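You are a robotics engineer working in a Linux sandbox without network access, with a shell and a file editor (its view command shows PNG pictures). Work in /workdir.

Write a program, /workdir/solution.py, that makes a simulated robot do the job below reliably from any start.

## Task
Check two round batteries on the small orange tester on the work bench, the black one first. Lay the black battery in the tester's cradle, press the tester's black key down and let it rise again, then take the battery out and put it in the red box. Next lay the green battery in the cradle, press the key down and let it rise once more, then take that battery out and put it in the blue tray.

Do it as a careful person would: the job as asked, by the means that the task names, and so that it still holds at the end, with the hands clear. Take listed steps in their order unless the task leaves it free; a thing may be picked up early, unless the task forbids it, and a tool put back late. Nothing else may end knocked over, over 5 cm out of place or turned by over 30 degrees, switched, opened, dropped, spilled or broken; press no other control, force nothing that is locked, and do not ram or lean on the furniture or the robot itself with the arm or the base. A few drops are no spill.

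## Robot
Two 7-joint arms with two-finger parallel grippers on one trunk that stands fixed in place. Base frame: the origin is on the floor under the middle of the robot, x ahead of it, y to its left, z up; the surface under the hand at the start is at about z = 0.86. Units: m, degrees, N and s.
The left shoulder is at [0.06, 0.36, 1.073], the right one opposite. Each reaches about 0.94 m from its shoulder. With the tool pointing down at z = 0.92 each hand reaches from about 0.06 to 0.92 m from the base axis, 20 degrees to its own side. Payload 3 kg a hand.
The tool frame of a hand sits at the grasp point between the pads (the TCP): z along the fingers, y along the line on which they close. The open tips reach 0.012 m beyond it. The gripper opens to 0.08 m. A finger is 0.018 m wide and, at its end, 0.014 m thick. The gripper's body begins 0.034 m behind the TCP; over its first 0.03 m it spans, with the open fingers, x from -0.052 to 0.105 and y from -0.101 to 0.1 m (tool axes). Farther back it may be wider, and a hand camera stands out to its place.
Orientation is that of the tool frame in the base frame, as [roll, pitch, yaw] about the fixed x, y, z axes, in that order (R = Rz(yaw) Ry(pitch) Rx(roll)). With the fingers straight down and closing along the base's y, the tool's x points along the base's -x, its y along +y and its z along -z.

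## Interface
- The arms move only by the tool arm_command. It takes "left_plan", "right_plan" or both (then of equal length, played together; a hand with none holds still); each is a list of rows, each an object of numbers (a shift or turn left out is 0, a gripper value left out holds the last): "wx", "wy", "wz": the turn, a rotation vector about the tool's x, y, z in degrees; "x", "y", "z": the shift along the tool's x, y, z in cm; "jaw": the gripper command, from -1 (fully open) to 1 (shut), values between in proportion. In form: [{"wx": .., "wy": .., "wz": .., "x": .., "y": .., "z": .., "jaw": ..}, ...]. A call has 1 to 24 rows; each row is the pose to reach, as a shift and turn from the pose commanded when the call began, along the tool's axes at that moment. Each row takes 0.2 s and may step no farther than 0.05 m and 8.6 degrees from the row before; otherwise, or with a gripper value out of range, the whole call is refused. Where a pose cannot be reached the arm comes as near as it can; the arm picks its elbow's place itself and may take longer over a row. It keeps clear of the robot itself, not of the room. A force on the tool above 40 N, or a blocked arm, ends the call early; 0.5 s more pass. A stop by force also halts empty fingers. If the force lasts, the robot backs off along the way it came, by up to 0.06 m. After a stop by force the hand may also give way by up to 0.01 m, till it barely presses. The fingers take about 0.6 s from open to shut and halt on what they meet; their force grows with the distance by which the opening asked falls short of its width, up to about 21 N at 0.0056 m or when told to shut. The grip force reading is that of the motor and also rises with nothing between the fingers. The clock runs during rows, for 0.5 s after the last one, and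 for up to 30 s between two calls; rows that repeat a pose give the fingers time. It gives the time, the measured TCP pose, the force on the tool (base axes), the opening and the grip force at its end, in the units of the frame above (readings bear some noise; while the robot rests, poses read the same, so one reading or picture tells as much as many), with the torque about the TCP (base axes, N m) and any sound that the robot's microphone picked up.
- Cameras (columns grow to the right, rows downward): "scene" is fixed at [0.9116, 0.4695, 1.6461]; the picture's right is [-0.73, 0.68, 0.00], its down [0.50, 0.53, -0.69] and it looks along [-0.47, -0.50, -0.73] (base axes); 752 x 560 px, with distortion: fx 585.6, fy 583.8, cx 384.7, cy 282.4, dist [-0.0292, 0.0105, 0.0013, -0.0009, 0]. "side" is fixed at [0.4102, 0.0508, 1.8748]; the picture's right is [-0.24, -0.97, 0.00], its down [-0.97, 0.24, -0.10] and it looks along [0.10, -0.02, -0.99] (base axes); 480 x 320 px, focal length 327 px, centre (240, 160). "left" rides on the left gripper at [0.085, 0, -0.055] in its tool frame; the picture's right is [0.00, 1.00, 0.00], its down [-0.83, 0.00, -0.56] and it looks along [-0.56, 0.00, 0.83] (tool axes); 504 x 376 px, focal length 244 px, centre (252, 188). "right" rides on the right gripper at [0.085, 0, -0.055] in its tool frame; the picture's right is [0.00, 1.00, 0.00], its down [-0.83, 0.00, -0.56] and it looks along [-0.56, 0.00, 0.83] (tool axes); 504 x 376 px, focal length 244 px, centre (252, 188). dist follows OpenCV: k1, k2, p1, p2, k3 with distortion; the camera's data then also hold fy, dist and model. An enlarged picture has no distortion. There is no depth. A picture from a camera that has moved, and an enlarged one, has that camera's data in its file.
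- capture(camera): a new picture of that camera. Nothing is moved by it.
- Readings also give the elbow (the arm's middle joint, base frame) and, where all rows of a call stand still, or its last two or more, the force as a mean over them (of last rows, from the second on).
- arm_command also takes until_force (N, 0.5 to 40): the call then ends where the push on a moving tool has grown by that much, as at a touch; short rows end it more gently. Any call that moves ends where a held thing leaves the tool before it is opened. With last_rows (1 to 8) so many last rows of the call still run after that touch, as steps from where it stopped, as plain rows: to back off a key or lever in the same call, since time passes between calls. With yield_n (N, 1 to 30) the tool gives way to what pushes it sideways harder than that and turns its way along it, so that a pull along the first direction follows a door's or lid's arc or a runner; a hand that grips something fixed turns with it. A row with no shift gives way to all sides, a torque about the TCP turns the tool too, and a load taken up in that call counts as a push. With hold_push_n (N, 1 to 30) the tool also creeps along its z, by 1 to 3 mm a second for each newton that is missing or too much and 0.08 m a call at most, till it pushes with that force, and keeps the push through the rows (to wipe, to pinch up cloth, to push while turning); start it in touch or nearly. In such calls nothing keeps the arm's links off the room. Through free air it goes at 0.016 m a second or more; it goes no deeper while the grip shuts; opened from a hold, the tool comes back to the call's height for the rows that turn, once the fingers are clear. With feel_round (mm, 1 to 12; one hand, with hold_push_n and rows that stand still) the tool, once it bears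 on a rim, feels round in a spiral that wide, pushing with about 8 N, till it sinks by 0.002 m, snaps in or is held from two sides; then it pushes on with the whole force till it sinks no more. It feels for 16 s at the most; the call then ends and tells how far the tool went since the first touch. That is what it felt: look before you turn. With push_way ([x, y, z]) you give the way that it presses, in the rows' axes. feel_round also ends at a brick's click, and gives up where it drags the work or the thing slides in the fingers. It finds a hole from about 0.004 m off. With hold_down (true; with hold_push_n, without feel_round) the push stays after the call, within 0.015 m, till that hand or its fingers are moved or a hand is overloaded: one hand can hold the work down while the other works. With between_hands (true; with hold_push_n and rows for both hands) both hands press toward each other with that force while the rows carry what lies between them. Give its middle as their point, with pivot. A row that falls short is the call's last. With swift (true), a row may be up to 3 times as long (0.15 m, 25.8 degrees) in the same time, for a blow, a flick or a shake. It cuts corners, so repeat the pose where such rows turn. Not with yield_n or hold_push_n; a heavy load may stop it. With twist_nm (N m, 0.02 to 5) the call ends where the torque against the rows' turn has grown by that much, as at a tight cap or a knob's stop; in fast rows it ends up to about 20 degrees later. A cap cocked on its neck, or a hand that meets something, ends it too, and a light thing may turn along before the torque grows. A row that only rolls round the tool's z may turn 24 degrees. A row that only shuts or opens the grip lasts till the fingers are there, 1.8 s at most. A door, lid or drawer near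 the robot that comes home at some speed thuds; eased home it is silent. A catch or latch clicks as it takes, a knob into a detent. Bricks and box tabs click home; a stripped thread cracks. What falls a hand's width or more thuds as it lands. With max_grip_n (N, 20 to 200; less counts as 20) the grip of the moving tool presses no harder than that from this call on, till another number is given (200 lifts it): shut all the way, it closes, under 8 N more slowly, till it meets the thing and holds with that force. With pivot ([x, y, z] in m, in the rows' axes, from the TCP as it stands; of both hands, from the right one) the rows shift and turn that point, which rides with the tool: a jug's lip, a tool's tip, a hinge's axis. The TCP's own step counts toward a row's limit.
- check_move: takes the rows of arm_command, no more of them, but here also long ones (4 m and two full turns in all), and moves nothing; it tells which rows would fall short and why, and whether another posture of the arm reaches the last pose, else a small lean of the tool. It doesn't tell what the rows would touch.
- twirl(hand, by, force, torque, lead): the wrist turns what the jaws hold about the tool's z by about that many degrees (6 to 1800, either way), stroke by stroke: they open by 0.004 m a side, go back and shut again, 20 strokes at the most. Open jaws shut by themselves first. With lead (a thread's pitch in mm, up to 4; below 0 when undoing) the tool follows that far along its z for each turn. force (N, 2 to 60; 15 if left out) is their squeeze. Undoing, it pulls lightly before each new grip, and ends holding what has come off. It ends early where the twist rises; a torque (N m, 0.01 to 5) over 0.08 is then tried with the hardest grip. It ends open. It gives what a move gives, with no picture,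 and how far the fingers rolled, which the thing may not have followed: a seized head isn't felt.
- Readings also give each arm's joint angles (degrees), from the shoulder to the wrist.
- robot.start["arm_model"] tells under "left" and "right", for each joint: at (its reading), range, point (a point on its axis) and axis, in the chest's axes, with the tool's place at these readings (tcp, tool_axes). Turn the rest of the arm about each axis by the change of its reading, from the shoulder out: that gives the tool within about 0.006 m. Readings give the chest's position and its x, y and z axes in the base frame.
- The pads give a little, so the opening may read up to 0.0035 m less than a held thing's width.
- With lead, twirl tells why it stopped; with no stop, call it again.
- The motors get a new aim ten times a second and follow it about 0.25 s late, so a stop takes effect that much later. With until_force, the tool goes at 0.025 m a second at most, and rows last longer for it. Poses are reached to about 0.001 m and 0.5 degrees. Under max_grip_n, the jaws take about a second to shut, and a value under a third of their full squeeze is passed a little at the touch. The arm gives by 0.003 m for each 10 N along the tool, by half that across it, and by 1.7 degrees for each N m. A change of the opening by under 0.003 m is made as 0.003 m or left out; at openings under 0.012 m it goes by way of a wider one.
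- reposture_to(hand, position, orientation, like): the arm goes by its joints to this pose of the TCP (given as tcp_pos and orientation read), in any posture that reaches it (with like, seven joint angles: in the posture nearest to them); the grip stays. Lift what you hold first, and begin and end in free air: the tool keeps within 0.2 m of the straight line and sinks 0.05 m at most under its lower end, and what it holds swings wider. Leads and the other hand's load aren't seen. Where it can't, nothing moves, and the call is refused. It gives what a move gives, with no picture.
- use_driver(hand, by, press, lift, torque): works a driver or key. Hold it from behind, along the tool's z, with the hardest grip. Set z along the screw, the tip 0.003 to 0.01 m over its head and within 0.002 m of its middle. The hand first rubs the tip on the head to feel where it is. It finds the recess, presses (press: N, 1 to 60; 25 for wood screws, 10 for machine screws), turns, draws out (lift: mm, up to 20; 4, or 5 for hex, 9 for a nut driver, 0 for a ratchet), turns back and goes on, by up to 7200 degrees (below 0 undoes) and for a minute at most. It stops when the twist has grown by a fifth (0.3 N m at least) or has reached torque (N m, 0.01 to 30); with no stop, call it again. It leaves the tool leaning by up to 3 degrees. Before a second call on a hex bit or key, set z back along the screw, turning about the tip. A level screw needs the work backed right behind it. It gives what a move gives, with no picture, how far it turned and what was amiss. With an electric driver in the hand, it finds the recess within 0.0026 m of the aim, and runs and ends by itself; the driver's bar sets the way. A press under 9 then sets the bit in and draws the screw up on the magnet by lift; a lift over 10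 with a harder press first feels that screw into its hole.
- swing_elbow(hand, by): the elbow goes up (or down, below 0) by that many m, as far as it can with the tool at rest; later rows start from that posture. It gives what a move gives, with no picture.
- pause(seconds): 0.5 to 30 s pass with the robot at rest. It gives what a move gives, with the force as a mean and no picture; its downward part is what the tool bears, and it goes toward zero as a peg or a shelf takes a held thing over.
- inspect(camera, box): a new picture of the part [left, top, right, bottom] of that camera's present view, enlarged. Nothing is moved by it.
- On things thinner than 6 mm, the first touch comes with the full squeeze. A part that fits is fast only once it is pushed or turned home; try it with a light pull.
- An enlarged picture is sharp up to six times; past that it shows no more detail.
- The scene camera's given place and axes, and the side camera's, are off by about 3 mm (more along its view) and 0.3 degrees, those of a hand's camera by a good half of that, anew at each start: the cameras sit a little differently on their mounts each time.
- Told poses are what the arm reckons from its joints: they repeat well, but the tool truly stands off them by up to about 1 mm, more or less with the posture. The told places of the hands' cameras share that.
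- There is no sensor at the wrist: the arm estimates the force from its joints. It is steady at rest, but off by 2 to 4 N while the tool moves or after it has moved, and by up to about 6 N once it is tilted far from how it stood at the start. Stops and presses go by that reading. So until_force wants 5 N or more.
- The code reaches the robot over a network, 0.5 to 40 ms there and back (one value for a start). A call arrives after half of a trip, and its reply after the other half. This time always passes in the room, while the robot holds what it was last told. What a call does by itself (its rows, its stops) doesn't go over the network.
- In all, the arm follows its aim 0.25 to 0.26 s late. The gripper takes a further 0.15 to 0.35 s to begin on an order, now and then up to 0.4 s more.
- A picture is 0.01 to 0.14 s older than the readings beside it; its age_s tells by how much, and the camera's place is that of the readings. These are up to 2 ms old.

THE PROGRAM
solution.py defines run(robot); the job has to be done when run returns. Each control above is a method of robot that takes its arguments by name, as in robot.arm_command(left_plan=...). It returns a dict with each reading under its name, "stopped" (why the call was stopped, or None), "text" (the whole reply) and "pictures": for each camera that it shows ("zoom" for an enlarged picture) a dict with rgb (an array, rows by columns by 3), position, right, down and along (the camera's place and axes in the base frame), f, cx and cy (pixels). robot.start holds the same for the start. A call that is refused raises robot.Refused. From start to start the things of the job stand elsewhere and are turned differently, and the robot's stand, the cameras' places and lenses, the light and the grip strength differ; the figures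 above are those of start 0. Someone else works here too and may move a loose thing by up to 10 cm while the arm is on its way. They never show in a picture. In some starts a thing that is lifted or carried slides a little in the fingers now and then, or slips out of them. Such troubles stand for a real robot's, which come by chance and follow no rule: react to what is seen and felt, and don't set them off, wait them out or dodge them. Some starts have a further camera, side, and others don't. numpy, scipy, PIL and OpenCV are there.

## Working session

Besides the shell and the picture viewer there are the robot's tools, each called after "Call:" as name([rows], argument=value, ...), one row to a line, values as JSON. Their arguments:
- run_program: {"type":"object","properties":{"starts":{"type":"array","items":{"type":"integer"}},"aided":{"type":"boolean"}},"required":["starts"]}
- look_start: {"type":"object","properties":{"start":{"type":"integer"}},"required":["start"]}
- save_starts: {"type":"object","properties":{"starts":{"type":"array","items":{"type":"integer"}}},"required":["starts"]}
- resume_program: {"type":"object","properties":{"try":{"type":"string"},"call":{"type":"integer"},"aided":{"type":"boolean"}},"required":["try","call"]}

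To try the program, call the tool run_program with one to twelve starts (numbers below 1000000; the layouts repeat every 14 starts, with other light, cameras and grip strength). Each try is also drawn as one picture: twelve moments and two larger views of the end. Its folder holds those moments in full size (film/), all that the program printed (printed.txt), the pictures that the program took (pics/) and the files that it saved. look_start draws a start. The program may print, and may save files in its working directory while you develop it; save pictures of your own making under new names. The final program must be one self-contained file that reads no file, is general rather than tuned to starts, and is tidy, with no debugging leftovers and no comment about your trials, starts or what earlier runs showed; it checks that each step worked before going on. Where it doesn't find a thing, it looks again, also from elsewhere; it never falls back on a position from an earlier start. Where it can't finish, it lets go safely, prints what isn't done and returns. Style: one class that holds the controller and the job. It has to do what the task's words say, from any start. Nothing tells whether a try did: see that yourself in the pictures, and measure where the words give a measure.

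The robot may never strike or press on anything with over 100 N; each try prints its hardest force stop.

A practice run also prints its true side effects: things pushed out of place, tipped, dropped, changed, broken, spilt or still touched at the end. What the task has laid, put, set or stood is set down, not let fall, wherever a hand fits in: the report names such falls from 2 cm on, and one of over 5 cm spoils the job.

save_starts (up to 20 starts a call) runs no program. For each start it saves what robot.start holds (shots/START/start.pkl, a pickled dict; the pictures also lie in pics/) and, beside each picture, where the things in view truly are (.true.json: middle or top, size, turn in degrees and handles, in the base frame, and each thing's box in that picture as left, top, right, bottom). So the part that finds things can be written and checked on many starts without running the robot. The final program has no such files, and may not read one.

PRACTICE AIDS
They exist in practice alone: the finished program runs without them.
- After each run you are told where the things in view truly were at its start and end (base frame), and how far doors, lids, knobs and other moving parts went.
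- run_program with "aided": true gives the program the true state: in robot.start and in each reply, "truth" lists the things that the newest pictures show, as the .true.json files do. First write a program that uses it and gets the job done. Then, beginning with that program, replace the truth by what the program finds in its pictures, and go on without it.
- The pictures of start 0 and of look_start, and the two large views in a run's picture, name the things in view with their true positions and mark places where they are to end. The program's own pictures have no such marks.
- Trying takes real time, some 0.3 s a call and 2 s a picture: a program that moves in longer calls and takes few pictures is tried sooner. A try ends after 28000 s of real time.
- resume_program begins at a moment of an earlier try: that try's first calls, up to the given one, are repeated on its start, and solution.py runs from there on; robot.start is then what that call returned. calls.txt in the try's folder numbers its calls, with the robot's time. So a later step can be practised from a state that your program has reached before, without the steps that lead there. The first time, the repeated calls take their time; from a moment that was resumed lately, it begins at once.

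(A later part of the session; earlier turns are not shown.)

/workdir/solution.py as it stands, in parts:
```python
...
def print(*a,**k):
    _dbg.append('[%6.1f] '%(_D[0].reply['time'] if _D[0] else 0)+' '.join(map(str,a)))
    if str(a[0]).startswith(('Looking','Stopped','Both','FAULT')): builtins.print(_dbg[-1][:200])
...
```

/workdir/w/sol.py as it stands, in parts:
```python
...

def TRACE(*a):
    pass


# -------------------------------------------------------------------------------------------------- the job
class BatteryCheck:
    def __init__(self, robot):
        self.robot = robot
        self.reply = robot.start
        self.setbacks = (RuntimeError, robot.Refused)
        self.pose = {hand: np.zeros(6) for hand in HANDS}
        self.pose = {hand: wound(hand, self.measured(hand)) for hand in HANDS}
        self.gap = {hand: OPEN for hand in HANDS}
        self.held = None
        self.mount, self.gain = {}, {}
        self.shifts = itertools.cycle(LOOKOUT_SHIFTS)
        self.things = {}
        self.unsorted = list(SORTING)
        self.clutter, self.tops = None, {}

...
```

```bash
cd /workdir; sed -n 720,1100p w/sol.py; cat w/mk.sh
```

```text
    def measure_held(self):
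        """See how far the battery has slid down or tipped in the fingers."""
        held, battery = self.held, self.held_pose()
        view = self.close_up(held.hand, battery[:3], 0.03, masked=False)
        fits = [fit(held.colour, battery + [0, 0, -slide, 0, tip], (0.0008, 0.0008, 0.003, 1, 6), [view])
                for slide, tip in ((0, 0), (0.004, -10), (0.004, 10))]
        battery, quality = max(fits, key=lambda result: result[1])
        TRACE('held', 1, quality, battery)
        if quality > 0.45:
            pose = self.measured(held.hand)
            held.centre, held.axis = (battery[:3] - pose[:3]) @ attitude(pose), direction(*battery[3:]) @ attitude(pose)

    def read_display(self, hand):
        """The figures on the tester's display, as seen from straight above."""
        tester = self.things['tester']
        view = self.close_up(hand, on_thing(tester, DISPLAY, TESTER_HEIGHT), 0.03)
        offsets = DISPLAY + 0.00025 * (np.moveaxis(np.indices((65, 201)), 0, -1) - [32, 100])
        points = on_thing(tester, (0, 0), TESTER_HEIGHT) + offsets @ [direction(tester[3]), direction(tester[3] + 90)]
        patch = np.log(np.nan_to_num(sample(view.rgb, project(view, points))[..., 1]) + 30)
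        return cv2.GaussianBlur(patch, (0, 0), 2) - cv2.GaussianBlur(patch, (0, 0), 10)

    # ---------------------------------------------------------------------------------------------- planning
    def update_map(self, without=None):
        """Put the things of the job on the height map, and widen it by each margin."""
        heights, cells, tester = self.clutter.copy(), grid(ORIGIN, SHAPE), self.things['tester']
        heights[within(tester, np.add(TESTER_SIZE, 0.002), cells)] = TESTER_HEIGHT
        heights[within(tester, (CRADLE_LENGTH, TESTER_SIZE[1] + 0.002), cells, (CRADLE[0], 0))] = WALL_HEIGHT
        for name, kind in CONTAINERS.items():
            heights[within(self.things[name], np.add(kind.size, 0.002), cells)] = kind.height
            inside = within(self.things[name], np.subtract(kind.size, 2 * kind.wall), cells)
            heights[inside] = np.maximum(self.clutter[inside], kind.floor)
        for colour in SORTING.keys() & self.things.keys() - {self.held.colour if self.held else without}:
            under = within(self.things[colour], (LENGTH, 2 * RADIUS), cells)
            heights[under] = np.maximum(heights[under], self.things[colour][2] + RADIUS - BENCH)
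        for margin in MARGINS:
            disc = cv2.getStructuringElement(cv2.MORPH_ELLIPSE, (2 * round(margin / CELL) + 1,) * 2)
            self.tops[margin] = BENCH + cv2.dilate(heights, disc)

    def headroom(self, poses, points, margin):
        """For each pose, how high the points of the hand stay above the map."""
        world = poses[:, None, :3] + points @ attitude(poses).transpose(0, 2, 1)
        cells = np.clip(np.rint((world[..., :2] - ORIGIN) / CELL).astype(int), 0, np.array(SHAPE) - 1)
        return (world[..., 2] - self.tops[margin][cells[..., 0], cells[..., 1]]).min(1)

    def cost(self, hand, poses, points):
        """How awkward the poses are for the arm and how close to other things; infinite where they can't be had."""
        stretches, twists = arm_strain(hand, np.vstack([poses, poses + 0.045 * UP]))
        least, most, twist = *np.sort(stretches.reshape(2, -1), 0), np.abs(twists[:len(poses)])
        cost = (0.1 * np.abs(poses[:, 4]) + 150 * np.maximum(most - 0.695, 0) + 30 * np.maximum(0.33 - least, 0)
                + 0.004 * twist + 0.12 * np.maximum(twist - 110, 0) + 0.7 * self.parked(hand))
        cost[(least < MIN_STRETCH) | (most > MAX_STRETCH) | (twist > MAX_TWIST)] = np.inf
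        for margin, penalty in zip(MARGINS, (np.inf, 12.0, 3.0, 1.0)):
            live = np.flatnonzero(np.isfinite(cost))
            if len(live):
                cost[live[self.headroom(poses[live], points, margin) < 0]] += penalty
        return cost

    def grasps(self, colour):
        """All ways to take the battery, best first, each with the place that it will have in the fingers."""
        battery, tester = self.things[colour].copy(), self.things['tester']
        seated, floor = self.lies_in(colour, 'tester'), battery[2] - RADIUS
        if seated:
            battery[2:] = BENCH + SEAT_HEIGHT + RADIUS, tester[3] + 180 * (abs(wrap(battery[3] - tester[3])) > 90), 0
        elif floor < BENCH + 0.002:
            battery[2], battery[4], floor = BENCH + RADIUS, 0, BENCH
        on_tester = within(tester, TESTER_SIZE, battery)
        if on_tester:
            floor = BENCH + WALL_HEIGHT
        # Jaws that are set askew across a free battery turn it straight as they shut.
        ways = [(ACROSS, (0, 180), (0,), (0,), (0,))]
        if not seated:
            ways = [(ACROSS, (0, 180), (0,), (0, -0.008, 0.008), (0, -6, 6)),
                    (ACROSS + 0.005, (0, 180), (-18, -9, 9, 18), (0, -0.008, 0.008), (0, -6, 6)),
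                    (ENDWISE, (90, -90), (0,), (0, -0.0055, 0.0055), (0,))]
        found = []
        for hand, (gap, *choices) in itertools.product(HANDS, ways):
            turns, skews, shifts, rolls, pitches = combinations(*choices, np.arange(-28, 29, 4)).T
            rocked = (gap / 2 + 0.014) * np.abs(np.sin(np.radians(rolls)))
            lifts = np.maximum(0.002 * (not on_tester) - rocked, 0)
            poses = np.c_[np.zeros((len(turns), 2)), floor + tip_drop(pitches) + rocked, battery[3] + turns + skews,
                          pitches, rolls]
            frames, grips = attitude(poses), battery[:3] + (shifts * direction(battery[3] + turns, 0 * turns)).T
            pads = bite(pitches)[:, None] * frames[..., 0]
            depths = (battery[2] - poses[:, 2] - pads[:, 2]) / frames[:, 2, 2]
            poses[:, :2] = (grips - pads - depths[:, None] * frames[..., 2])[:, :2]
            swept = lattice((-0.009, 0.009), (-gap / 2, gap / 2), (TIP, TIP))
            costs = self.cost(hand, poses + 0.003 * UP, np.vstack([hand_points(gap), swept])) + 6 * (gap == ENDWISE)
            costs += 250 * np.abs(shifts) + 0.4 * np.abs(skews) + 0.6 * np.abs(rolls)
            costs += 3 * seated * (np.abs(wrap(poses[:, 3] - tester[3])) > 90)
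            for k in np.flatnonzero(np.isfinite(costs)):
                axis = direction(battery[3] + skews[k], battery[4])
                centre = grips[k] - shifts[k] * direction(poses[k, 3]) - (poses[k] + lifts[k] * UP)[:3]
                found.append(SimpleNamespace(colour=colour, hand=hand, pose=poses[k], lift=lifts[k], cost=costs[k],
                                             opening=gap, gap=gap if gap == ENDWISE else ACROSS,
                                             axis=axis @ frames[k], centre=centre @ frames[k]))
        return sorted(found, key=lambda grasp: grasp.cost)

    def free_spots(self):
        room = CELL * cv2.distanceTransform((self.tops[MARGINS[0]] < BENCH + 0.004).astype(np.uint8), cv2.DIST_L2, 5)
        spots = combinations(np.arange(0.44, 0.69, 0.02), np.arange(-0.3, 0.31, 0.02))
        cells = np.rint((spots - ORIGIN) / CELL).astype(int)
        merit = np.minimum(room[cells[:, 0], cells[:, 1]], 0.11) - 0.2 * np.linalg.norm(spots - [0.58, 0], axis=1)
        return spots[np.argsort(-merit)[:3]]

    def release(self, held, goal, near=None):
        """The best pose in which to let go of the held battery at the goal, with its cost; rather one near that given."""
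        tester, lifts, pitches, max_slope = self.things['tester'], [0], np.arange(-28, 29, 4), 16
        if held.gap == ENDWISE and goal != 'bench':
            return None, np.inf
        if goal == 'tester':
            spots, floor = on_thing(tester, CRADLE)[None, :2], BENCH + SEAT_HEIGHT
            spins, pitches, max_slope = [tester[3] + 180 * (held.axis[0] > 0)], np.arange(-28, 29, 2), 4.5
        elif goal == 'bench':
            spots, floor, spins = self.free_spots(), BENCH, np.arange(0, 360, 15)
        else:
            kind, container = CONTAINERS[goal], self.things[goal]
            count = int((kind.size[0] - 0.06) / 0.014)
            spots = np.array([on_thing(container, (0.007 * k, 0))[:2] for k in range(-count, count + 1)])
            floor, spins, lifts = BENCH + kind.floor, container[3] + np.arange(0, 360, 15), [0, 0.006, 0.013]
        options = combinations(range(len(spots)), lifts, spins, pitches)
        spots, lifts = spots[options[:, 0].astype(int)], options[:, 1]
        poses = np.c_[np.zeros((len(options), 3)), options[:, 2:], np.zeros(len(options))]
        axes, offsets = attitude(poses) @ held.axis, attitude(poses) @ held.centre
        slopes = np.degrees(np.arcsin(np.abs(axes[:, 2])))
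        tips_down = (BENCH + WALL_HEIGHT if goal == 'tester' else floor) + tip_drop(poses[:, 4])
        battery_down = floor + RADIUS + LENGTH / 2 * np.abs(axes[:, 2]) - offsets[:, 2]
        poses[:, :3] = np.c_[spots - offsets[:, :2], np.maximum(tips_down, battery_down) + lifts]
        costs = 0.3 * slopes + 1000 * lifts + 0.003 * np.abs(wrap(poses[:, 3] - held.pose[3]))
        if near is not None:
            costs += 0.04 * np.abs(wrap(poses[:, 3] - near[3])) + 40 * np.linalg.norm(poses[:, :2] - near[:2], axis=1)
        if goal == 'tester':
            costs += 3 * (held.axis[0] > 0)
        elif goal == 'bench':
            costs += 0.05 * np.abs(wrap(np.degrees(np.arctan2(axes[:, 1], axes[:, 0])) - tester[3]))
        else:
            costs += 15 * np.linalg.norm(spots - self.things[goal][:2], axis=1)
        poses, costs = poses[slopes < max_slope], costs[slopes < max_slope]
        if not len(poses):
            return None, np.inf
        costs += self.cost(held.hand, poses + 0.001 * UP, hand_points(held.gap, None if goal == 'tester' else held))
        return poses[costs.argmin()], costs.min()

    def release_pose(self, near=None):
        """Where to let go of the held battery: at its goal, or on the bench if it has to be taken anew."""
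        for self.held.goal in (self.held.goal, 'bench'):
            pose, cost = self.release(self.held, self.held.goal, near)
            if np.isfinite(cost):
                return pose
        raise RuntimeError(f'there is no room to set {title(self.held.colour)} down')

    def plan(self, colour, goal):
        """Choose a grasp from which the battery can go to the goal, or else by way of a free spot on the bench."""
        self.update_map(without=colour)
        grasps, best, lowest = self.grasps(colour), None, np.inf
        for target, detour in ((goal, 0.0), ('bench', 14.0)):
            workable = 0
            for grasp in grasps[:None if target == 'tester' else 150]:
                if grasp.cost + detour < lowest and workable < 20:
                    cost = grasp.cost + detour + self.release(grasp, target)[1]
                    workable += np.isfinite(cost)
                    if cost < lowest:
                        best, lowest, grasp.goal = grasp, cost, target
        if best is None:
            raise RuntimeError(f'there is no room to grasp {title(colour)}')
        return best

    def key_pose(self, hands):
        """Which of the hands presses the key, and the pose in which its shut fingers touch it."""
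        tester = self.things['tester']
        poses = combinations([0], [0], [0], tester[3] + np.array([0, -30, 30]), np.arange(0, 29, 4), [0])
        tips = np.c_[bite(poses[:, 4]), np.zeros(len(poses)), np.full(len(poses), TIP)]
        poses[:, :2] = on_thing(tester, KEY)[:2] - np.einsum('nij,nj->ni', attitude(poses), tips)[:, :2]
        poses[:, 2] = BENCH + KEY_HEIGHT + tip_drop(poses[:, 4])
        costs = {hand: self.cost(hand, poses - 0.003 * UP, PALM) + 0.03 * np.abs(poses[:, 3] - tester[3])
                 + 3 * self.parked(hand) for hand in hands}
        hand = min(costs, key=lambda hand: costs[hand].min())
        if not np.isfinite(costs[hand].min()):
            raise RuntimeError('there is no room to press the key')
        return hand, poses[costs[hand].argmin()]

    def aside(self, hand, pose):
        """A second, steeper place from which to look at what lies at the pose, on the side that is easier to reach."""
        places = [pose + np.r_[0.055 * direction(pose[3] + turn)[:2], 0.06, 0, 0, 0] for turn in (55, -55)]
        return within_reach(hand, min(places, key=lambda place: arm_strain(hand, place)[0]))

    # ---------------------------------------------------------------------------------------------- moving
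    def measured(self, hand):
        matrix = Rotation.from_euler('xyz', self.reply[hand + '_orientation'], degrees=True).as_matrix()
        spin, roll, lean = Rotation.from_matrix(matrix @ DOWN).as_euler('ZXY', degrees=True)
        return np.r_[self.reply[hand + '_tcp_pos'], self.pose[hand][3] + wrap(spin - self.pose[hand][3]), -lean, roll]

    def at_height(self, hand, z):
        return self.pose[hand] + UP * (z - self.pose[hand][2])

    def follow(self, hand, waypoints, step=0.04, gap=None, settle=0, **options):
        """Move through the waypoints in rows of at most that step, then stand still for so many rows."""
        if gap is not None:
            self.gap[hand] = gap
        poses, previous = [], self.pose[hand]
        for point in waypoints:
            change = point - previous
            count = np.ceil(max(np.linalg.norm(change[:3]) / step, np.linalg.norm(change[3:]) / 7.0) - 1e-6)
            poses += [previous + change * share / count for share in np.arange(1, count + 1)]
            previous = point
        poses += [previous] * settle
        for first in range(0, len(poses), 24):
            start, frame, rows = self.pose[hand], attitude(self.pose[hand]), []
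            for pose in poses[first:first + 24]:
                turn = Rotation.from_matrix(frame.T @ attitude(pose)).as_rotvec(degrees=True)
                values = [*(100 * (pose[:3] - start[:3]) @ frame), *turn, 1 - 2 * self.gap[hand] / OPEN]
                rows.append(dict(zip(('x', 'y', 'z', 'wx', 'wy', 'wz', 'jaw'), map(float, values))))
            self.reply = self.robot.arm_command(**{hand + '_plan': rows}, **options)
            self.pose[hand] = pose
            if self.reply['stopped'] or 'out of reach' in self.reply['text']:
                self.pose[hand] = self.measured(hand)
                raise RuntimeError(f"the {hand} arm stopped ({self.reply['stopped'] or 'out of reach'})")

    def set_gap(self, hand, gap):
        self.follow(hand, [], gap=gap, settle=4)

    def creep(self, hand, z, tries=3):
        """Go up or down slowly. In light touch a brief jolt can stop the arm, so it gets a few tries."""
        try:
            self.follow(hand, [self.at_height(hand, z)], step=0.0015, settle=2)
        except RuntimeError:
            if tries == 1:
                raise
            self.creep(hand, z, tries - 1)

    def rise(self, hand, by):
        """Go up, gently at first."""
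        start = self.pose[hand]
        self.creep(hand, start[2] + 0.0075)
        self.follow(hand, [within_reach(hand, self.at_height(hand, start[2] + by))], step=0.01)

    def hover(self, hand, goal, gap=None):
        """Go over everything on the way to the pose, or to as much above it as leaves room round the hand."""
        points, start = hand_points(max(self.gap[hand], gap or 0), self.held), self.pose[hand]
        goal = goal + UP * max(0.0, 0.012 - self.headroom(goal[None], points, MARGINS[-1])[0])
        goal = wound(hand, within_reach(hand, goal))
        distance, turn = np.linalg.norm((goal - start)[:2]), np.linalg.norm((goal - start)[3:])
        path = np.linspace(start, goal, 5 + 4 * int(max(distance / 0.036, turn / 6.8)))
        # A long way is taken high enough to clear the box, wherever it may have been put meanwhile.
        lowest = BENCH + CONTAINERS['box'].height + 0.024 if distance > 0.07 else BENCH
        if distance > 0.07 and self.shoulder_roll(hand) > 40:
            with contextlib.suppress(self.robot.Refused):
                self.reply = self.robot.swing_elbow(hand=hand, by=0.25)
        for _ in range(2):
            path[1:-1] = [within_reach(hand, pose) for pose in path[1:-1]]
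            level = max(lowest, (path[:, 2] + 0.012 - self.headroom(path, points, MARGINS[-1])).max())
            path[:, 2] = np.maximum(np.linspace(start[2], goal[2], len(path)), level)
        self.follow(hand, [*path[::4], goal], gap=gap, settle=3)

    def approach(self, hand, pose):
        """Come straight down, on guard, to just above the pose, and take out what is left of a sideways error."""
        self.follow(hand, [wound(hand, pose + 0.009 * UP)], step=0.01, settle=2, until_force=10)
        for _ in range(3):
            error = pose[:2] - self.measured(hand)[:2]
            if np.linalg.norm(error) < 0.0005:
                break
            self.follow(hand, [self.pose[hand] + np.r_[0.7 * error, 0, 0, 0, 0]], settle=2)

    def touch_down(self, hand, z):
        """Creep down until the fingers rest on something near that height; return where they do."""
        for depth in (0.002, 0.005):
            self.creep(hand, z - depth)
            if self.measured(hand)[2] - self.pose[hand][2] > 0.001:
                break
        return self.measured(hand)[2]

    def parked(self, hand):
        return np.linalg.norm((self.pose[hand] - mirrored(hand, PARK))[:3]) < 0.02

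    def park(self, hand):
        if self.parked(hand):
            return
        if self.shoulder_roll(hand) > 75:
            self.unwind(hand)
        above = within_reach(hand, self.at_height(hand, max(self.pose[hand][2], 1.03)))
        holding = self.held and self.held.hand == hand
        self.follow(hand, [above])
        self.follow(hand, [mirrored(hand, PARK)], gap=None if holding else OPEN, settle=1)

    def shoulder_roll(self, hand):
        return abs(self.reply[hand + '_joint angles'][2])

    def unwind(self, hand):
        """Draw in an arm that has rolled over at the shoulder, and take it by its joints to its usual parked posture."""
        pose, home = self.at_height(hand, PARK[2]), mirrored(hand, PARK)
        pose[:2] += 0.25 * (shoulder(hand) - pose[:3])[:2]
        with contextlib.suppress(RuntimeError):
            self.follow(hand, [within_reach(hand, pose)])
        self.reply = self.robot.reposture_to(hand=hand, position=home[:3].tolist(), orientation=[180.0, 0.0, 180.0],
                                             like=PARK_JOINTS)
        self.pose[hand] = wound(hand, self.measured(hand))

    def take_turn(self, hand):
        for other in HANDS.keys() - {hand}:
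            self.park(other)

    def get_clear(self):
        """Lift a low hand off whatever it has met, keeping hold of a battery that is still in its fingers."""
        for hand in HANDS:
            if self.held and self.held.hand == hand and not self.gripping():
                with contextlib.suppress(*self.setbacks):
                    gap, self.held = self.reply[hand + '_finger_gap'], None
                    self.set_gap(hand, min(OPEN, gap + 0.008))
            if self.pose[hand][2] < BENCH + 0.07:
                with contextlib.suppress(*self.setbacks):
                    self.rise(hand, 0.05)


def run(robot):
    BatteryCheck(robot).run()
#!/bin/bash
# mk.sh [faultfile]
cd /workdir/w
python - "$@" <<'PY'
import sys
d=open('dev2.py').read()
if len(sys.argv)>1: d=d.replace('#FAULTS',open(sys.argv[1]).read())
open('../solution.py','w').write(open('sol.py').read()+d)
PY
python -c "import ast;ast.parse(open('/workdir/solution.py').read())"
```

```bash
cd /workdir; python - <<'PY'
s=open('w/sol.py').read()
s=s.replace("self.setbacks = (RuntimeError, robot.Refused)","self.setbacks = (RuntimeError, ValueError, cv2.error, robot.Refused)")
open('w/sol.py','w').write(s)
PY
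cat > w/final.sh <<'EOF'
#!/bin/bash
cd /workdir
python - <<'PY'
s=open('w/sol.py').read()
s=s.replace("def TRACE(*a):\n    pass\n\n\n","")
s=''.join(l for l in s.splitlines(True) if 'TRACE(' not in l)
open('solution.py','w').write(s)
PY
python -c "import ast;ast.parse(open('/workdir/solution.py').read())"
EOF
chmod +x w/final.sh; w/final.sh; grep -n -i "trace(\|truth\|open(\|pickle" solution.py; awk '{ if (length($0)>125) print FILENAME": "FNR": "length($0) }' solution.py; python -m pyflakes solution.py 2>&1 | head; wc -l solution.py
python - <<'PY'
import ast,re
s=open('/workdir/solution.py').read()
t=ast.parse(s)
names=set()
for n in ast.walk(t):
    if isinstance(n,(ast.FunctionDef,ast.ClassDef)): names.add(n.name)
    if isinstance(n,ast.Name) and isinstance(n.ctx,ast.Store): names.add(n.id)
for n in sorted(names):
    if len(re.findall(r'\b'+n+r'\b',s))<2: print('unused',n)
PY
```

```text
308:def trace(view, ends, tints, reach):
336:        traces = [trace(view, *edges(name, start + spread * moved, view), reach) for view in views]
python3.13: No module named pyflakes
1027 solution.py
unused __init__
```

Call:
run_program(starts=[112,113,114,115,116,117,118])

```text
start 112: the program ran to its end; ended at 254 s after 154 calls; force stops 0; side effects: none; picture: runs/031_start112/film.png
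truly, at the start (base frame, m): battery middle [0.586, 0.117, 0.867], turned -86.0 degrees; battery tester cradle top [0.765, 0.058, 0.882], turned -98.0 degrees; battery test button middle [0.765, 0.018, 0.888], slid to -0.0 (shut 0.0, open 0.003); spent battery box middle [0.448, -0.089, 0.882], turned -101.0 degrees; rechargeable battery middle [0.433, 0.259, 0.867], turned 4.0 degrees; battery tray top [0.67, 0.2, 0.863], turned -90.0 degrees; rechargeable battery middle [0.67, 0.245, 0.87], turned -174.0 degrees; rechargeable battery middle [0.67, 0.2, 0.87], turned -177.0 degrees; battery tray middle [0.67, 0.2, 0.868], turned -90.0 degrees; toothbrush middle [0.63, 0.402, 0.867], turned 94.0 degrees; baby soother middle [0.71, 0.335, 0.878], turned 110.0 degrees; uv steriliser start button middle [0.797, 0.325, 0.934], slid to -0.0 (shut 0.0, open 0.003); link bracelet middle [0.71, 0.465, 0.865], turned 90.0 degrees; soap scrap middle [0.66, -0.29, 0.868], turned 98.0 degrees; label word dial middle [0.808, -0.104, 0.927], turned to -0.0 degrees (shut -60.0, open 60.0); print button middle [0.8, -0.168, 0.919], slid to -0.0 (shut 0.0, open 0.003)
truly, at the end (base frame, m): battery middle [0.447, -0.088, 0.87], turned -25.0 degrees; battery tester cradle top [0.765, 0.058, 0.882], turned -98.0 degrees; battery test button middle [0.765, 0.017, 0.888], slid to -0.0 (shut 0.0, open 0.003); spent battery box middle [0.448, -0.089, 0.882], turned -101.0 degrees; rechargeable battery middle [0.671, 0.164, 0.87], turned -60.0 degrees; battery tray top [0.67, 0.2, 0.863], turned -90.0 degrees; reading glasses middle [0.65, 0.6, 0.868], turned 98.0 degrees; torch switch middle [0.691, -0.661, 0.904], slid to -0.0 (shut 0.0, open 0.012); torch crank middle [0.69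, -0.726, 0.917], turned to 0.0 degrees (shut 0.0, open 360.0); toothbrush middle [0.63, 0.402, 0.867], turned 94.0 degrees; nine-volt battery middle [0.65, 0.76, 0.868], turned -100.0 degrees
truly, parts that move: battery test button slides from 0 (shut) to 3 (open) mm: -0 at the start, -0 to 3 on the way, -0 at the end; uv steriliser start button slides from 0 (shut) to 3 (open) mm: -0 at the start, -0 to -0 on the way, -0 at the end; label word dial turns from -60 (shut) to 60 (open) degrees: -0 at the start, -0 to -0 on the way, -0 at the end; print button slides from 0 (shut) to 3 (open) mm: -0 at the start, -0 to -0 on the way, -0 at the end; uv steriliser lid turns from 0 (shut) to 105 (open) degrees: -0 at the start, -0 to -0 on the way, -0 at the end; label printer lid turns from 0 (shut) to 105 (open) degrees: -0 at the start, -0 to -0 on the way, -0 at the end; press ram slides from 0 (shut) to 80 (open) mm: -0 at the start, -0 to -0 on the way, -0 at the end; torch switch slides from 0 (shut) to 12 (open) mm: -0 at the start, -0 to -0 on the way, -0 at the end
Both batteries are checked and put away.

start 113: the program ran to its end; ended at 401 s after 236 calls; force stops 0; side effects: none; picture: runs/031_start113/film.png
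truly, at the start (base frame, m): battery middle [0.847, -0.015, 0.867], turned -134.0 degrees; battery tester cradle top [0.765, 0.008, 0.882], turned -98.0 degrees; battery test button middle [0.765, -0.032, 0.888], slid to -0.0 (shut 0.0, open 0.003); spent battery box middle [0.518, -0.227, 0.882], turned 147.0 degrees; rechargeable battery middle [0.456, 0.025, 0.867], turned -162.0 degrees; battery tray top [0.67, 0.15, 0.863], turned -90.0 degrees; soap scrap middle [0.66, -0.34, 0.868], turned 98.0 degrees; rechargeable battery middle [0.67, 0.15, 0.87], turned -177.0 degrees; rechargeable battery middle [0.67, 0.195, 0.87], turned -174.0 degrees; soap scrap middle [0.66, -0.39, 0.868], turned 90.0 degrees; battery tray middle [0.67, 0.15, 0.868], turned -90.0 degrees; print button middle [0.8, -0.218, 0.919], slid to -0.0 (shut 0.0, open 0.003); soap scrap dish middle [0.66, -0.39, 0.867], turned -87.0 degrees; label word dial middle [0.808, -0.154, 0.927], turned to -0.0 degrees (shut -60.0, open 60.0); soap scrap middle [0.66, -0.44, 0.868], turned 82.0 degrees; toothbrush middle [0.63, 0.352, 0.867], turned 94.0 degrees
truly, at the end (base frame, m): battery middle [0.518, -0.227, 0.87], turned 58.0 degrees; battery tester cradle top [0.765, 0.009, 0.882], turned -98.0 degrees; battery test button middle [0.765, -0.032, 0.888], slid to -0.0 (shut 0.0, open 0.003); spent battery box middle [0.518, -0.227, 0.882], turned 147.0 degrees; rechargeable battery middle [0.67, 0.109, 0.87], turned 60.0 degrees; battery tray top [0.67, 0.15, 0.863], turned -90.0 degrees; torch switch middle [0.691, -0.71, 0.904], slid to -0.0 (shut 0.0, open 0.012); soap scrap middle [0.66, -0.44, 0.868], turned 82.0 degrees; torch crank middle [0.691, -0.776, 0.917], turned to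 0.0 degrees (shut 0.0, open 360.0)
truly, parts that move: battery test button slides from 0 (shut) to 3 (open) mm: -0 at the start, -0 to 3 on the way, -0 at the end; print button slides from 0 (shut) to 3 (open) mm: -0 at the start, -0 to -0 on the way, -0 at the end; label word dial turns from -60 (shut) to 60 (open) degrees: -0 at the start, -0 to -0 on the way, 0 at the end; uv steriliser start button slides from 0 (shut) to 3 (open) mm: -0 at the start, -0 to -0 on the way, -0 at the end; torch crank turns from 0 (shut) to 360 (open) degrees: 0 at the start, 0 to 0 on the way, 0 at the end; bench inner left top drawer slides from 0 (shut) to 347 (open) mm: 0 at the start, 0 to 0 on the way, 0 at the end; uv steriliser lid turns from 0 (shut) to 105 (open) degrees: -0 at the start, -0 to -0 on the way, -0 at the end; ultrasonic cleaner start button slides from 0 (shut) to 3 (open) mm: -0 at the start, -0 to -0 on the way, -0 at the end
Looking again because the black battery is not in the fingers.
Both batteries are checked and put away.

start 114: the program ran to its end; ended at 270 s after 163 calls; force stops 0; side effects: none; picture: runs/031_start114/film.png
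truly, at the start (base frame, m): battery middle [0.557, 0.113, 0.867], turned 116.0 degrees; battery tester cradle top [0.765, -0.042, 0.882], turned -98.0 degrees; battery test button middle [0.765, -0.082, 0.888], slid to -0.0 (shut 0.0, open 0.003); spent battery box middle [0.589, -0.138, 0.882], turned -34.0 degrees; rechargeable battery middle [0.457, 0.088, 0.867], turned 127.0 degrees; battery tray top [0.67, 0.1, 0.863], turned -90.0 degrees; toothbrush middle [0.63, 0.302, 0.867], turned 94.0 degrees; soap scrap middle [0.66, -0.39, 0.868], turned 98.0 degrees; label word dial middle [0.808, -0.204, 0.927], turned to -0.0 degrees (shut -60.0, open 60.0); battery tester middle [0.75, -0.06, 0.875], turned -98.0 degrees; rechargeable battery middle [0.67, 0.145, 0.87], turned -174.0 degrees; print button middle [0.8, -0.268, 0.919], slid to -0.0 (shut 0.0, open 0.003); baby soother middle [0.71, 0.235, 0.878], turned 110.0 degrees; rechargeable battery middle [0.67, 0.1, 0.87], turned -177.0 degrees; uv steriliser start button middle [0.797, 0.225, 0.934], slid to -0.0 (shut 0.0, open 0.003); battery tray middle [0.67, 0.1, 0.868], turned -90.0 degrees
truly, at the end (base frame, m): battery middle [0.589, -0.14, 0.87], turned 55.0 degrees; battery tester cradle top [0.765, -0.042, 0.882], turned -98.0 degrees; battery test button middle [0.765, -0.082, 0.888], slid to -0.0 (shut 0.0, open 0.003); spent battery box middle [0.589, -0.138, 0.882], turned -34.0 degrees; rechargeable battery middle [0.669, 0.065, 0.87], turned 59.0 degrees; battery tray top [0.67, 0.1, 0.863], turned -90.0 degrees; nine-volt battery middle [0.65, 0.66, 0.868], turned -100.0 degrees; reading glasses middle [0.65, 0.5, 0.868], turned 98.0 degrees; soap scrap middle [0.66, -0.49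, 0.868], turned 82.0 degrees; soap scrap middle [0.66, -0.44, 0.868], turned 90.0 degrees; soap scrap dish middle [0.66, -0.44, 0.867], turned -87.0 degrees
truly, parts that move: battery test button slides from 0 (shut) to 3 (open) mm: -0 at the start, -0 to 3 on the way, -0 at the end; label word dial turns from -60 (shut) to 60 (open) degrees: -0 at the start, -0 to -0 on the way, -0 at the end; print button slides from 0 (shut) to 3 (open) mm: -0 at the start, -0 to -0 on the way, -0 at the end; uv steriliser start button slides from 0 (shut) to 3 (open) mm: -0 at the start, -0 to -0 on the way, -0 at the end; ultrasonic cleaner start button slides from 0 (shut) to 3 (open) mm: -0 at the start, -0 to -0 on the way, -0 at the end; bench inner left top drawer slides from 0 (shut) to 347 (open) mm: 0 at the start, 0 to 0 on the way, 0 at the end; uv steriliser lid turns from 0 (shut) to 105 (open) degrees: -0 at the start, -0 to -0 on the way, -0 at the end; bench inner right top drawer slides from 0 (shut) to 347 (open) mm: 0 at the start, 0 to 0 on the way, 0 at the end
Both batteries are checked and put away.

start 115: the program ran to its end; ended at 264 s after 167 calls; force stops 0; side effects: none; picture: runs/031_start115/film.png
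truly, at the start (base frame, m): battery middle [0.561, -0.088, 0.867], turned 79.0 degrees; battery tester cradle top [0.765, 0.008, 0.882], turned -98.0 degrees; battery test button middle [0.765, -0.032, 0.888], slid to -0.0 (shut 0.0, open 0.003); spent battery box middle [0.468, -0.219, 0.882], turned 81.0 degrees; rechargeable battery middle [0.544, 0.097, 0.867], turned 37.0 degrees; battery tray top [0.67, 0.15, 0.863], turned -90.0 degrees; soap scrap middle [0.66, -0.34, 0.868], turned 98.0 degrees; uv steriliser start button middle [0.797, 0.275, 0.934], slid to -0.0 (shut 0.0, open 0.003); print button middle [0.8, -0.218, 0.919], slid to -0.0 (shut 0.0, open 0.003); label word dial middle [0.808, -0.154, 0.927], turned to -0.0 degrees (shut -60.0, open 60.0); rechargeable battery middle [0.67, 0.195, 0.87], turned -174.0 degrees; toothbrush middle [0.63, 0.352, 0.867], turned 94.0 degrees; baby soother middle [0.71, 0.285, 0.878], turned 110.0 degrees; soap scrap middle [0.66, -0.39, 0.868], turned 90.0 degrees; rechargeable battery middle [0.67, 0.15, 0.87], turned -177.0 degrees; soap scrap dish middle [0.66, -0.39, 0.867], turned -87.0 degrees
truly, at the end (base frame, m): battery middle [0.47, -0.218, 0.87], turned 22.0 degrees; battery tester cradle top [0.765, 0.009, 0.882], turned -98.0 degrees; battery test button middle [0.765, -0.031, 0.888], slid to -0.0 (shut 0.0, open 0.003); spent battery box middle [0.468, -0.219, 0.882], turned 81.0 degrees; rechargeable battery middle [0.67, 0.11, 0.87], turned 60.0 degrees; battery tray top [0.67, 0.15, 0.863], turned -90.0 degrees; reading glasses middle [0.65, 0.55, 0.868], turned 98.0 degrees; nine-volt battery middle [0.65, 0.71, 0.868], turned -100.0 degrees; torch switch middle [0.691, -0.71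, 0.904], slid to -0.0 (shut 0.0, open 0.012); soap scrap middle [0.66, -0.44, 0.868], turned 82.0 degrees; torch crank middle [0.691, -0.776, 0.917], turned to 0.0 degrees (shut 0.0, open 360.0)
truly, parts that move: battery test button slides from 0 (shut) to 3 (open) mm: -0 at the start, -0 to 3 on the way, -0 at the end; uv steriliser start button slides from 0 (shut) to 3 (open) mm: -0 at the start, -0 to -0 on the way, -0 at the end; print button slides from 0 (shut) to 3 (open) mm: -0 at the start, -0 to -0 on the way, -0 at the end; label word dial turns from -60 (shut) to 60 (open) degrees: -0 at the start, -0 to -0 on the way, -0 at the end; uv steriliser lid turns from 0 (shut) to 105 (open) degrees: -0 at the start, -0 to -0 on the way, -0 at the end; ultrasonic cleaner start button slides from 0 (shut) to 3 (open) mm: -0 at the start, -0 to -0 on the way, -0 at the end; bench inner left top drawer slides from 0 (shut) to 347 (open) mm: 0 at the start, 0 to 0 on the way, 0 at the end; label printer lid turns from 0 (shut) to 105 (open) degrees: -0 at the start, -0 to -0 on the way, -0 at the end
Both batteries are checked and put away.

start 116: the program ran to its end; ended at 269 s after 162 calls; force stops 0; side effects: none; picture: runs/031_start116/film.png
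truly, at the start (base frame, m): battery middle [0.489, -0.077, 0.867], turned 153.0 degrees; battery tester cradle top [0.765, 0.008, 0.882], turned -98.0 degrees; battery test button middle [0.765, -0.032, 0.888], slid to -0.0 (shut 0.0, open 0.003); spent battery box middle [0.53, -0.304, 0.882], turned 127.0 degrees; rechargeable battery middle [0.403, 0.069, 0.867], turned 120.0 degrees; battery tray top [0.67, 0.15, 0.863], turned -90.0 degrees; rechargeable battery middle [0.67, 0.195, 0.87], turned -174.0 degrees; rechargeable battery middle [0.67, 0.15, 0.87], turned -177.0 degrees; uv steriliser start button middle [0.797, 0.275, 0.934], slid to -0.0 (shut 0.0, open 0.003); battery tray middle [0.67, 0.15, 0.868], turned -90.0 degrees; soap scrap middle [0.66, -0.34, 0.868], turned 98.0 degrees; baby soother middle [0.71, 0.285, 0.878], turned 110.0 degrees; soap scrap middle [0.66, -0.39, 0.868], turned 90.0 degrees; soap scrap dish middle [0.66, -0.39, 0.867], turned -87.0 degrees; toothbrush middle [0.63, 0.352, 0.867], turned 94.0 degrees; print button middle [0.8, -0.218, 0.919], slid to -0.0 (shut 0.0, open 0.003)
truly, at the end (base frame, m): battery middle [0.529, -0.304, 0.87], turned 52.0 degrees; battery tester cradle top [0.765, 0.008, 0.882], turned -98.0 degrees; battery test button middle [0.765, -0.032, 0.888], slid to -0.0 (shut 0.0, open 0.003); spent battery box middle [0.53, -0.304, 0.882], turned 127.0 degrees; rechargeable battery middle [0.67, 0.11, 0.87], turned 60.0 degrees; battery tray top [0.67, 0.15, 0.863], turned -90.0 degrees; reading glasses middle [0.65, 0.55, 0.868], turned 98.0 degrees; nine-volt battery middle [0.65, 0.71, 0.868], turned -100.0 degrees; torch switch middle [0.691, -0.71, 0.904], slid to -0.0 (shut 0.0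, open 0.012); soap scrap middle [0.66, -0.44, 0.868], turned 82.0 degrees
truly, parts that move: battery test button slides from 0 (shut) to 3 (open) mm: -0 at the start, -0 to 3 on the way, -0 at the end; uv steriliser start button slides from 0 (shut) to 3 (open) mm: -0 at the start, -0 to -0 on the way, -0 at the end; print button slides from 0 (shut) to 3 (open) mm: -0 at the start, -0 to -0 on the way, -0 at the end; uv steriliser lid turns from 0 (shut) to 105 (open) degrees: -0 at the start, -0 to -0 on the way, -0 at the end; bench inner left top drawer slides from 0 (shut) to 347 (open) mm: 0 at the start, 0 to 0 on the way, 0 at the end; ultrasonic cleaner start button slides from 0 (shut) to 3 (open) mm: -0 at the start, -0 to -0 on the way, -0 at the end; label word dial turns from -60 (shut) to 60 (open) degrees: -0 at the start, -0 to -0 on the way, -0 at the end; label printer lid turns from 0 (shut) to 105 (open) degrees: -0 at the start, -0 to -0 on the way, -0 at the end
Both batteries are checked and put away.

start 117: the program ran to its end; ended at 259 s after 156 calls; force stops 0; side effects: none; picture: runs/031_start117/film.png
truly, at the start (base frame, m): battery middle [0.694, -0.133, 0.867], turned -179.0 degrees; battery tester cradle top [0.765, 0.008, 0.882], turned -98.0 degrees; battery test button middle [0.765, -0.032, 0.888], slid to -0.0 (shut 0.0, open 0.003); spent battery box middle [0.48, -0.072, 0.882], turned 165.0 degrees; rechargeable battery middle [0.445, 0.123, 0.867], turned 55.0 degrees; battery tray top [0.67, 0.15, 0.863], turned -90.0 degrees; uv steriliser start button middle [0.797, 0.275, 0.934], slid to -0.0 (shut 0.0, open 0.003); toothbrush middle [0.63, 0.352, 0.867], turned 94.0 degrees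; soap scrap middle [0.66, -0.34, 0.868], turned 98.0 degrees; baby soother middle [0.71, 0.285, 0.878], turned 110.0 degrees; rechargeable battery middle [0.67, 0.195, 0.87], turned -174.0 degrees; soap scrap middle [0.66, -0.39, 0.868], turned 90.0 degrees; soap scrap dish middle [0.66, -0.39, 0.867], turned -87.0 degrees; link bracelet middle [0.71, 0.415, 0.865], turned 90.0 degrees; rechargeable battery middle [0.67, 0.15, 0.87], turned -177.0 degrees; battery tray middle [0.67, 0.15, 0.868], turned -90.0 degrees
truly, at the end (base frame, m): battery middle [0.48, -0.072, 0.87], turned 45.0 degrees; battery tester cradle top [0.765, 0.008, 0.882], turned -98.0 degrees; battery test button middle [0.765, -0.032, 0.888], slid to -0.0 (shut 0.0, open 0.003); spent battery box middle [0.48, -0.072, 0.882], turned 165.0 degrees; rechargeable battery middle [0.67, 0.109, 0.87], turned 60.0 degrees; battery tray top [0.67, 0.15, 0.863], turned -90.0 degrees; reading glasses middle [0.65, 0.55, 0.868], turned 98.0 degrees; nine-volt battery middle [0.65, 0.71, 0.868], turned -100.0 degrees; torch switch middle [0.691, -0.71, 0.904], slid to -0.0 (shut 0.0, open 0.012); soap scrap middle [0.66, -0.44, 0.868], turned 82.0 degrees; torch crank middle [0.691, -0.776, 0.917], turned to 0.0 degrees (shut 0.0, open 360.0)
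truly, parts that move: battery test button slides from 0 (shut) to 3 (open) mm: -0 at the start, -0 to 3 on the way, -0 at the end; uv steriliser start button slides from 0 (shut) to 3 (open) mm: -0 at the start, -0 to -0 on the way, -0 at the end; ultrasonic cleaner start button slides from 0 (shut) to 3 (open) mm: -0 at the start, -0 to -0 on the way, -0 at the end; uv steriliser lid turns from 0 (shut) to 105 (open) degrees: -0 at the start, -0 to -0 on the way, -0 at the end; bench inner left top drawer slides from 0 (shut) to 347 (open) mm: 0 at the start, 0 to 0 on the way, 0 at the end; label word dial turns from -60 (shut) to 60 (open) degrees: -0 at the start, -0 to -0 on the way, -0 at the end; print button slides from 0 (shut) to 3 (open) mm: -0 at the start, -0 to -0 on the way, -0 at the end; label printer lid turns from 0 (shut) to 105 (open) degrees: -0 at the start, -0 to -0 on the way, -0 at the end
Both batteries are checked and put away.

start 118: the program ran to its end; ended at 260 s after 166 calls; force stops 1, the hardest at 40 N; side effects: none; picture: runs/031_start118/film.png
truly, at the start (base frame, m): battery middle [0.482, -0.05, 0.867], turned -129.0 degrees; battery tester cradle top [0.815, 0.058, 0.882], turned -98.0 degrees; battery test button middle [0.815, 0.018, 0.888], slid to -0.0 (shut 0.0, open 0.003); spent battery box middle [0.677, 0.001, 0.882], turned -90.0 degrees; rechargeable battery middle [0.431, 0.065, 0.867], turned -23.0 degrees; battery tray top [0.72, 0.2, 0.863], turned -90.0 degrees; rechargeable battery middle [0.72, 0.245, 0.87], turned -174.0 degrees; toothbrush middle [0.68, 0.402, 0.867], turned 94.0 degrees; rechargeable battery middle [0.72, 0.2, 0.87], turned -177.0 degrees; battery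 tray middle [0.72, 0.2, 0.868], turned -90.0 degrees; uv steriliser start button middle [0.847, 0.325, 0.934], slid to -0.0 (shut 0.0, open 0.003); baby soother middle [0.76, 0.335, 0.878], turned 110.0 degrees; soap scrap middle [0.71, -0.29, 0.868], turned 98.0 degrees; soap scrap middle [0.71, -0.34, 0.868], turned 90.0 degrees; soap scrap dish middle [0.71, -0.34, 0.867], turned -87.0 degrees; link bracelet middle [0.76, 0.465, 0.865], turned 90.0 degrees
truly, at the end (base frame, m): battery middle [0.677, 0.001, 0.87], turned -30.0 degrees; battery tester cradle top [0.815, 0.058, 0.882], turned -98.0 degrees; battery test button middle [0.815, 0.018, 0.888], slid to -0.0 (shut 0.0, open 0.003); spent battery box middle [0.677, 0.001, 0.882], turned -90.0 degrees; rechargeable battery middle [0.72, 0.164, 0.87], turned -45.0 degrees; battery tray top [0.72, 0.2, 0.863], turned -90.0 degrees; reading glasses middle [0.7, 0.6, 0.868], turned 98.0 degrees
truly, parts that move: battery test button slides from 0 (shut) to 3 (open) mm: -0 at the start, -0 to 3 on the way, -0 at the end; uv steriliser start button slides from 0 (shut) to 3 (open) mm: -0 at the start, -0 to -0 on the way, -0 at the end; uv steriliser lid turns from 0 (shut) to 105 (open) degrees: -0 at the start, -0 to -0 on the way, -0 at the end; label word dial turns from -60 (shut) to 60 (open) degrees: -0 at the start, -0 to -0 on the way, -0 at the end; print button slides from 0 (shut) to 3 (open) mm: -0 at the start, -0 to -0 on the way, -0 at the end; label printer lid turns from 0 (shut) to 105 (open) degrees: -0 at the start, -0 to -0 on the way, -0 at the end; press ram slides from 0 (shut) to 80 (open) mm: -0 at the start, -0 to -0 on the way, -0 at the end; soap press lever turns from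 0 (shut) to 85 (open) degrees: -0 at the start, -0 to -0 on the way, -0 at the end
Both batteries are checked and put away.
```

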